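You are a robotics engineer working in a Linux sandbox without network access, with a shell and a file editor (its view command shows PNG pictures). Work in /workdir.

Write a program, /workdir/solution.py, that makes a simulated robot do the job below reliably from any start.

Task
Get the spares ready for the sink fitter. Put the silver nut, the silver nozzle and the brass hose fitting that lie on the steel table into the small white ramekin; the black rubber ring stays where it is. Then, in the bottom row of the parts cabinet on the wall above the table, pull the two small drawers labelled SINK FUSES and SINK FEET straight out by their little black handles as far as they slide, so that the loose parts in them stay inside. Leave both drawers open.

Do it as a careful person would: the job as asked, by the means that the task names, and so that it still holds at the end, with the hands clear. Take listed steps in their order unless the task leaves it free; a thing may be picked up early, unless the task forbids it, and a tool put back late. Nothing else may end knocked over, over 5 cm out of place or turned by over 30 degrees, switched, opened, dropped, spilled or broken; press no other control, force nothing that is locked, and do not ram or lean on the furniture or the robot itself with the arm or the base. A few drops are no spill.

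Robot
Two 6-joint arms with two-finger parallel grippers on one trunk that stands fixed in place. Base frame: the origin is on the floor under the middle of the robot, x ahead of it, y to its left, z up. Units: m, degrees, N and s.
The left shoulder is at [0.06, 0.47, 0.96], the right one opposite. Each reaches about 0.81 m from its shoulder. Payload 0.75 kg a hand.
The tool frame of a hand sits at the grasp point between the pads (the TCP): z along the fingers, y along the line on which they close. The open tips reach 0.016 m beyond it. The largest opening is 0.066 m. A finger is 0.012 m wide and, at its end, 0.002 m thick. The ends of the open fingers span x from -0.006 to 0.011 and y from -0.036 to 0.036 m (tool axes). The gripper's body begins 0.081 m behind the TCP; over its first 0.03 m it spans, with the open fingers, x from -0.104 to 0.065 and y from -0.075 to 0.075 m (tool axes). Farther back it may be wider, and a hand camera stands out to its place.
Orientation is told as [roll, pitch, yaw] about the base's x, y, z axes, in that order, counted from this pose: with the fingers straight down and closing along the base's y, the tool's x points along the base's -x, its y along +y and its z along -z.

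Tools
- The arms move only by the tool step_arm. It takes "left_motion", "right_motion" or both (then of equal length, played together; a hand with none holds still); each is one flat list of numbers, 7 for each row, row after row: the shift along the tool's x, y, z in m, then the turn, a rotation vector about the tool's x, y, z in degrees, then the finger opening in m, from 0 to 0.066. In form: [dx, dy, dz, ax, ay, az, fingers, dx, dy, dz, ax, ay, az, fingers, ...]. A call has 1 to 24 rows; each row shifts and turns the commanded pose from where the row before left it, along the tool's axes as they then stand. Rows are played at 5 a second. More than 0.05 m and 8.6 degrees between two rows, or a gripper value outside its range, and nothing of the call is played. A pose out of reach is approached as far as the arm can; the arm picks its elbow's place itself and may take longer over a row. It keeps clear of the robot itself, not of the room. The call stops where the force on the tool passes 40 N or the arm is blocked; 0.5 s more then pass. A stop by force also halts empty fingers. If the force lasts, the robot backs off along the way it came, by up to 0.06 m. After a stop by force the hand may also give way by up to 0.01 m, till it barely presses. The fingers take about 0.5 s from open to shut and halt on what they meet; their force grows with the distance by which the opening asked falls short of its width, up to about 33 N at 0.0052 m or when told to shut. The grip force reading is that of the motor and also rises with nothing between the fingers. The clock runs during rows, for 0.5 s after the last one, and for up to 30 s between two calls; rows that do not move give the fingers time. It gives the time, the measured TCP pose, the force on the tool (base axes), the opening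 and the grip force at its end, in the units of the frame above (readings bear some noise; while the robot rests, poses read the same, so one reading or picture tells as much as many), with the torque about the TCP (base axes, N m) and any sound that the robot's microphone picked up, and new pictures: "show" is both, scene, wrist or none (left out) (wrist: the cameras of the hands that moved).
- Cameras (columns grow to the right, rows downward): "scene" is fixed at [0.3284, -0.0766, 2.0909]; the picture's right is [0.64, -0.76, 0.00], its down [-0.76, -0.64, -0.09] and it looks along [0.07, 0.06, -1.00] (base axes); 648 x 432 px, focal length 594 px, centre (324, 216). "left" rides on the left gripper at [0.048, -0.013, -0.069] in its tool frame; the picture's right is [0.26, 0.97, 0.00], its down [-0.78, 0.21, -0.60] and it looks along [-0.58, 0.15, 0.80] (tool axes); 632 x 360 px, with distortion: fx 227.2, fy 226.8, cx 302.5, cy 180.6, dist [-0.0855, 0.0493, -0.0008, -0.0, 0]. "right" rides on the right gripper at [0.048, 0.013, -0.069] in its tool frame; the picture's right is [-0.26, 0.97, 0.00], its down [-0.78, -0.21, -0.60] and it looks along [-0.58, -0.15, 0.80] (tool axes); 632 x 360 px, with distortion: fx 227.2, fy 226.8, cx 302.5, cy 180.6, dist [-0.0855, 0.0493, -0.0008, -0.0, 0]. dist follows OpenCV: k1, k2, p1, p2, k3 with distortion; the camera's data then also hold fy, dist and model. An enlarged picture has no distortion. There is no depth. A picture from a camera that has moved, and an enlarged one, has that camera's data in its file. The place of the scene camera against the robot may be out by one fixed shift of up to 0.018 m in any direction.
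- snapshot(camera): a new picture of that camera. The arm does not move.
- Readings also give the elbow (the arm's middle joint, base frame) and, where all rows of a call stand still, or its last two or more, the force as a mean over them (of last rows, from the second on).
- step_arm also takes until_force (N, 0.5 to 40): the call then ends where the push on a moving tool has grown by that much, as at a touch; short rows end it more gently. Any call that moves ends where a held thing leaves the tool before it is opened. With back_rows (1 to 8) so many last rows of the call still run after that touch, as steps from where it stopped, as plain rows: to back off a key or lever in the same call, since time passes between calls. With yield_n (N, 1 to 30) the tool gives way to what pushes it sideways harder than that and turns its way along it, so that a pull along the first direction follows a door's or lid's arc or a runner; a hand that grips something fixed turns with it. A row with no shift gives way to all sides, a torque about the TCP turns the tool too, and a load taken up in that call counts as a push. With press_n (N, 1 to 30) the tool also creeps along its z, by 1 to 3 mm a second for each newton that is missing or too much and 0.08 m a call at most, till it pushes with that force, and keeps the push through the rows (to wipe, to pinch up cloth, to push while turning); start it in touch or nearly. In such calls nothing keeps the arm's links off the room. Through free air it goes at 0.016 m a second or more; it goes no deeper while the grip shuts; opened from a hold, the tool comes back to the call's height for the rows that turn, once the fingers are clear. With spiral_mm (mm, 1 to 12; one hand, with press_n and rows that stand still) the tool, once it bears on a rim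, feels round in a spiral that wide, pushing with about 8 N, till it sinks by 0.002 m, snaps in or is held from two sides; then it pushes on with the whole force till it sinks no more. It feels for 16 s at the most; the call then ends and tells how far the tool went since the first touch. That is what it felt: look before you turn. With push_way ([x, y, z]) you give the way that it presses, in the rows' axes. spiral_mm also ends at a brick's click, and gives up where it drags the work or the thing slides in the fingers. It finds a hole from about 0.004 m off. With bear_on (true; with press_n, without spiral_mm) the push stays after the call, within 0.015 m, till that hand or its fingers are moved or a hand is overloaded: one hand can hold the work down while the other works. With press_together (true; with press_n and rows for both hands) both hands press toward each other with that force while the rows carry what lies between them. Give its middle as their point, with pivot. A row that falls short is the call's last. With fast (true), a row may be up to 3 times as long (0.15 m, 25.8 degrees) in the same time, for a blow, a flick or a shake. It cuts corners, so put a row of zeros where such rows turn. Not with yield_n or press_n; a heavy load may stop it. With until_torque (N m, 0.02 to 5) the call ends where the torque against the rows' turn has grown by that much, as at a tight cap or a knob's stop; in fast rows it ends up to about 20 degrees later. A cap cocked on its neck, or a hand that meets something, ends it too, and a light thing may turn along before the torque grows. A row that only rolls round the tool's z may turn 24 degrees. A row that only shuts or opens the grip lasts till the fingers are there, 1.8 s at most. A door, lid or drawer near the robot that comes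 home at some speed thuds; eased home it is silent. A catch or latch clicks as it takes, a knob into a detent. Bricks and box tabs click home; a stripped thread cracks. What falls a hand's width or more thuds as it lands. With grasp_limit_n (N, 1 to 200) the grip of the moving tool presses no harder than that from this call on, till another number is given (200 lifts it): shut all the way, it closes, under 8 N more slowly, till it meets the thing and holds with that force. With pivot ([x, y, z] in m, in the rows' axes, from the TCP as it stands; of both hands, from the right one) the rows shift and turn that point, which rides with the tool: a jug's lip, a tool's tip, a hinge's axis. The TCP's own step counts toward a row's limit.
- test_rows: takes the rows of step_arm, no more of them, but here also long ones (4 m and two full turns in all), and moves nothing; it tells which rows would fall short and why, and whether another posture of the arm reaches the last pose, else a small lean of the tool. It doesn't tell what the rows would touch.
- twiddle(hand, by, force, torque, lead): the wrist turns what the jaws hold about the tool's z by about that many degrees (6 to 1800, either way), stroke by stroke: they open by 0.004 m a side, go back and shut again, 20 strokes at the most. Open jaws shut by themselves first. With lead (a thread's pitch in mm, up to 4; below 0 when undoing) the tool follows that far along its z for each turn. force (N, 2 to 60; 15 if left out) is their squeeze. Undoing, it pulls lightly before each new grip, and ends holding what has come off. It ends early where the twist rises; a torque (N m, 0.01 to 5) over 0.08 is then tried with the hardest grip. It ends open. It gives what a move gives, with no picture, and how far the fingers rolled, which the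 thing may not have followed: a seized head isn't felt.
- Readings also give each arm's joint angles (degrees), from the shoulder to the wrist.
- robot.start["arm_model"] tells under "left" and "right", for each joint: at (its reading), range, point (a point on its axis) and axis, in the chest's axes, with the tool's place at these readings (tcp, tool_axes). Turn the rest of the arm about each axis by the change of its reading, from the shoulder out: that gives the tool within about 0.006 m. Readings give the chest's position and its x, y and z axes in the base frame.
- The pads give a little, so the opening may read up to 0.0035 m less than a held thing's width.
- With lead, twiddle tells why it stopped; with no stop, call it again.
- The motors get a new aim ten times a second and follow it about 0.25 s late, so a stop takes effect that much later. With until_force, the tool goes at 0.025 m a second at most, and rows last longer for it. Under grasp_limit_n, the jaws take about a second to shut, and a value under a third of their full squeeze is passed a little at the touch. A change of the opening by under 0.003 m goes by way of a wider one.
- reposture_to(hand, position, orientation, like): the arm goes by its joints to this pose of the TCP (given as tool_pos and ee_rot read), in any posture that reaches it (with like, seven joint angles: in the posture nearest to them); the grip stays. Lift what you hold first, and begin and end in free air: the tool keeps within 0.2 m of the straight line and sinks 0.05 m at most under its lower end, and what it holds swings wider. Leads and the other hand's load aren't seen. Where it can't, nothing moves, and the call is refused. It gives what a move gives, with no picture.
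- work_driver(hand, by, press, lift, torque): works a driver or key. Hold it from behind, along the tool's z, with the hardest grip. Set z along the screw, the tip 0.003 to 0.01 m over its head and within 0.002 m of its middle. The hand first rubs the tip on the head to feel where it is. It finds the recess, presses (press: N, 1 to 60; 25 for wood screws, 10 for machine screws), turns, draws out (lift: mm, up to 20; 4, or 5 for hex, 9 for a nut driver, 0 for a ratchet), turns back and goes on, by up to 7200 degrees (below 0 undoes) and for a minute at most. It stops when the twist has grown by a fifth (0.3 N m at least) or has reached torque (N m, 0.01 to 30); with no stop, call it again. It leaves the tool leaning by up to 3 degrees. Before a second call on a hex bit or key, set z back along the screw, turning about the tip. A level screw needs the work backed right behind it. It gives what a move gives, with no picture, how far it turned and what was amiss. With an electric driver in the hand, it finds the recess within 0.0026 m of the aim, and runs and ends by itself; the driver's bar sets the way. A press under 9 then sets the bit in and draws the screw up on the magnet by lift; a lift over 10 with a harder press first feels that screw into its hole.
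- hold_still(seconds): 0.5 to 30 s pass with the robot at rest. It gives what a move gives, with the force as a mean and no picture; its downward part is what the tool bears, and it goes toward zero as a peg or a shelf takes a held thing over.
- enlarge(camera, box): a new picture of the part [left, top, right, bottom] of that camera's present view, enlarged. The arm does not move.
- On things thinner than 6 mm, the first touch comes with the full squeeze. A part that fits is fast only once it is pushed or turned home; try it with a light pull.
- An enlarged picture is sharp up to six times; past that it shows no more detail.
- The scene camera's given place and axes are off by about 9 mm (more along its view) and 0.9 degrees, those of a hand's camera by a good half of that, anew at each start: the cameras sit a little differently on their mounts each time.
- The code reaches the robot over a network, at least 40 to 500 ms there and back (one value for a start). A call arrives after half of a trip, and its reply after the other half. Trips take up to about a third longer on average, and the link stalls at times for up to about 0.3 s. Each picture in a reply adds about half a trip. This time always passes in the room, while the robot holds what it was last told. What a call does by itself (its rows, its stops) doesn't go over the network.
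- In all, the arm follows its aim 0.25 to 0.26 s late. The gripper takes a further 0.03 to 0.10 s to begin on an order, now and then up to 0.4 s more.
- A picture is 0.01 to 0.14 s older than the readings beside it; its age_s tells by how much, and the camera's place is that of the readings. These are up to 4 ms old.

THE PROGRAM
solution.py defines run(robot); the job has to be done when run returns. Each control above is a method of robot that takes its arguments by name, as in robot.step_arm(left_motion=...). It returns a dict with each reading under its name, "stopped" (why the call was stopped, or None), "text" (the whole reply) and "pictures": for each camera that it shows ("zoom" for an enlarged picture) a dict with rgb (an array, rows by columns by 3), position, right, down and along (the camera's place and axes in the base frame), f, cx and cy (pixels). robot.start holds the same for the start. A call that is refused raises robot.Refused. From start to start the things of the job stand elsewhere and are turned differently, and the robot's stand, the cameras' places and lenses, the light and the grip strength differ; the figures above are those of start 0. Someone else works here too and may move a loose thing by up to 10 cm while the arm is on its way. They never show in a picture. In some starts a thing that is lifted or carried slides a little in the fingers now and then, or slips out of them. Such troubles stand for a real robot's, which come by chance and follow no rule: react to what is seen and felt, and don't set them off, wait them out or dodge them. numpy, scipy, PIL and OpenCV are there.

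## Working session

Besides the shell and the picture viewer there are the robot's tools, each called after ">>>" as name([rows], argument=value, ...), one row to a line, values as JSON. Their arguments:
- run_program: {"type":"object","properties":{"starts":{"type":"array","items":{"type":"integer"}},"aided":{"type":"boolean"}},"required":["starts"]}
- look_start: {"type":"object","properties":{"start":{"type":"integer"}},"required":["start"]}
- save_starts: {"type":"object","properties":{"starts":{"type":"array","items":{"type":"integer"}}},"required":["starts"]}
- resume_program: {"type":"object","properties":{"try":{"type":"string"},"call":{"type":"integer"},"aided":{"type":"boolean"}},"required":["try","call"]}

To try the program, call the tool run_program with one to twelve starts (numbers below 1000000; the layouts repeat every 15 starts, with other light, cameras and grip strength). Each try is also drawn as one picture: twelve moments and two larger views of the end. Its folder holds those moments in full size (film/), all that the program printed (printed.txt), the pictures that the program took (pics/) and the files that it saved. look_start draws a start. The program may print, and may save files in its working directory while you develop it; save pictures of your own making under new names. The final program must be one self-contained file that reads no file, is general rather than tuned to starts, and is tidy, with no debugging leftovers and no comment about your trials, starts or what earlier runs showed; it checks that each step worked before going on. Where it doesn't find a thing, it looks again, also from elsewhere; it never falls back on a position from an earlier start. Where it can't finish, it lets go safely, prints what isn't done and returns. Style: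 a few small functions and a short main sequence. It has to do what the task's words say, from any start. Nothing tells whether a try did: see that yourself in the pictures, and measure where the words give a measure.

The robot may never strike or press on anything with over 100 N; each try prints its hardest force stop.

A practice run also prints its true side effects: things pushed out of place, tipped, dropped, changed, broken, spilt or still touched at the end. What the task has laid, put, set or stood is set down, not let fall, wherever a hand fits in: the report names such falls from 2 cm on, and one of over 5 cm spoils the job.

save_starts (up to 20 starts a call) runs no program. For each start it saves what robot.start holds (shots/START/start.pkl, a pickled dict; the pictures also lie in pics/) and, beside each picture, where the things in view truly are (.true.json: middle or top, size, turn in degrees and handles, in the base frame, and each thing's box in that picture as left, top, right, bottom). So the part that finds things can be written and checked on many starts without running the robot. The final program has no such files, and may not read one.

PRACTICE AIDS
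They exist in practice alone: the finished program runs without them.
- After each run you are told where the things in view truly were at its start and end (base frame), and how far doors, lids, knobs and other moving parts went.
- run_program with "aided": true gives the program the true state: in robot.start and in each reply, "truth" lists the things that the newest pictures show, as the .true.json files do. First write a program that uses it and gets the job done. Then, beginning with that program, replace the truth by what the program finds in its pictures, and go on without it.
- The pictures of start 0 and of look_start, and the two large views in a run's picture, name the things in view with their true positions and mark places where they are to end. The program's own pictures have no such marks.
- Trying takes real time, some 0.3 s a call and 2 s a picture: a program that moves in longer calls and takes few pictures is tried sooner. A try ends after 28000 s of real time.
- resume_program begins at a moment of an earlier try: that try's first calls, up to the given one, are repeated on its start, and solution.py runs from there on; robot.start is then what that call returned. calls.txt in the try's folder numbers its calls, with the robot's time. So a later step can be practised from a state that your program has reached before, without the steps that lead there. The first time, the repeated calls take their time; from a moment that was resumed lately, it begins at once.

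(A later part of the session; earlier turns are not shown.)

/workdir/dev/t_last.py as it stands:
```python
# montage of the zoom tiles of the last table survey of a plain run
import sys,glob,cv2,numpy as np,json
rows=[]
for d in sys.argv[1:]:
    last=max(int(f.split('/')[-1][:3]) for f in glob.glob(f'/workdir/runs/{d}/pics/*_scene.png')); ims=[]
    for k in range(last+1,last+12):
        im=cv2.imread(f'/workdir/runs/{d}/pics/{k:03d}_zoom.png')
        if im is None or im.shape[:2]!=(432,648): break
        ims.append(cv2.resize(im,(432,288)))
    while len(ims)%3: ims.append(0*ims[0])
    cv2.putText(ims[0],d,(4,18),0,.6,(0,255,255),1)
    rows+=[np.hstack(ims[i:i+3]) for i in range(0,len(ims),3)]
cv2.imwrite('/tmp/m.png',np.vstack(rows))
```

```bash
cd /workdir; python3 dev/t_last.py 039_start673 2>/dev/null; md5sum solution.py; cat runs/03[89]_*/printed.txt | sort | uniq -c; grep -il -E "thud|fall|fell" runs/03[89]_*/*.txt
```

```text
4e33d48d45e9a1029f3d17bc9bde6cbe  solution.py
     16 All done.
```

View /tmp/m.png

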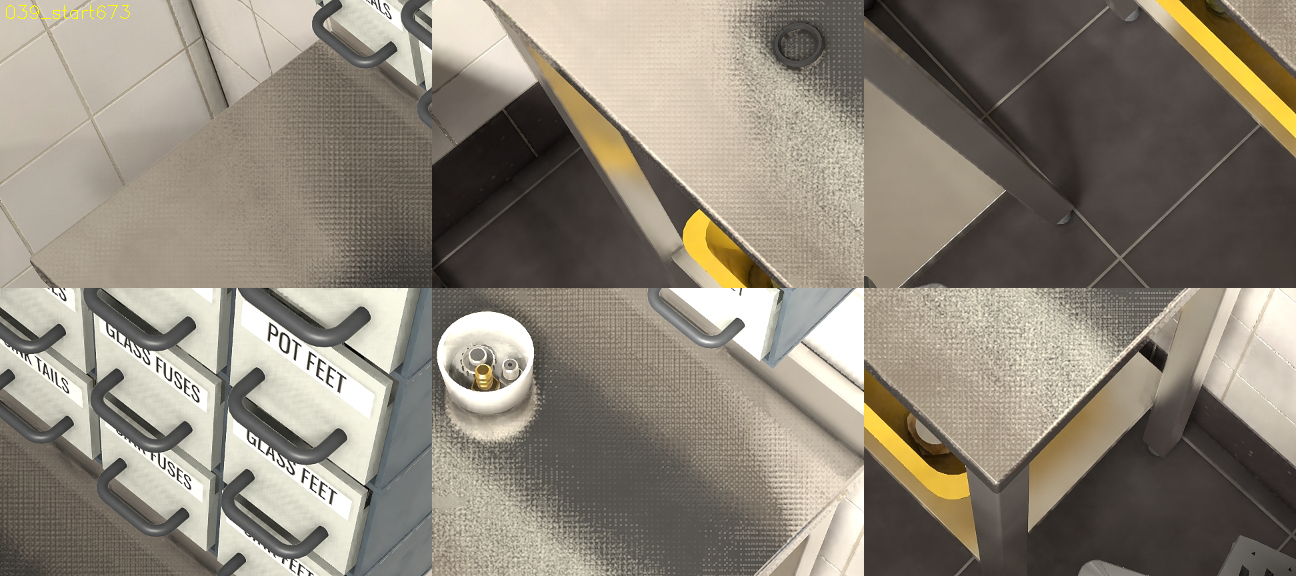

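View /workdir/runs/039_start672/film.png

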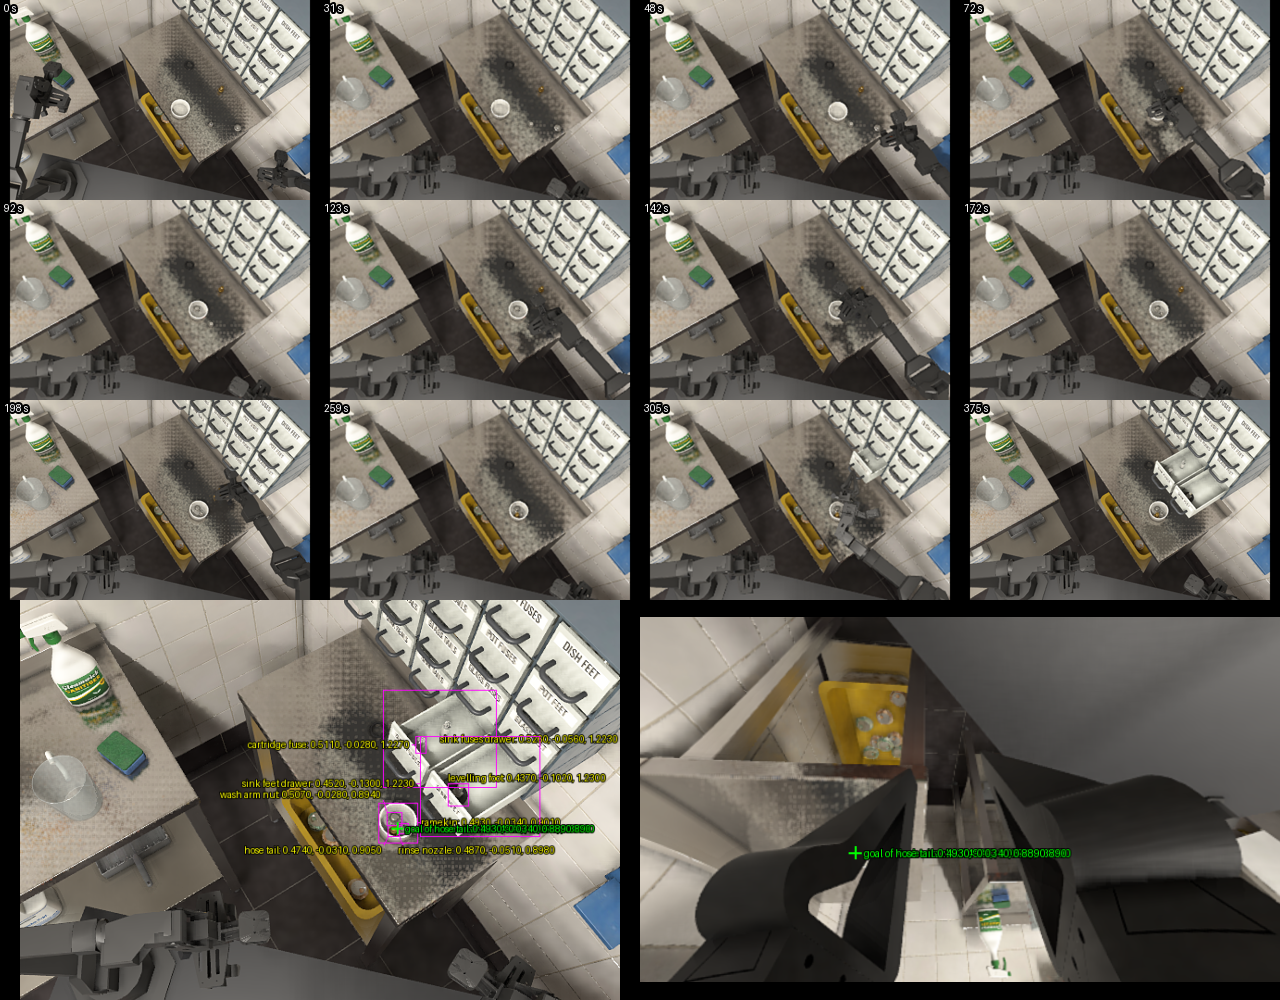

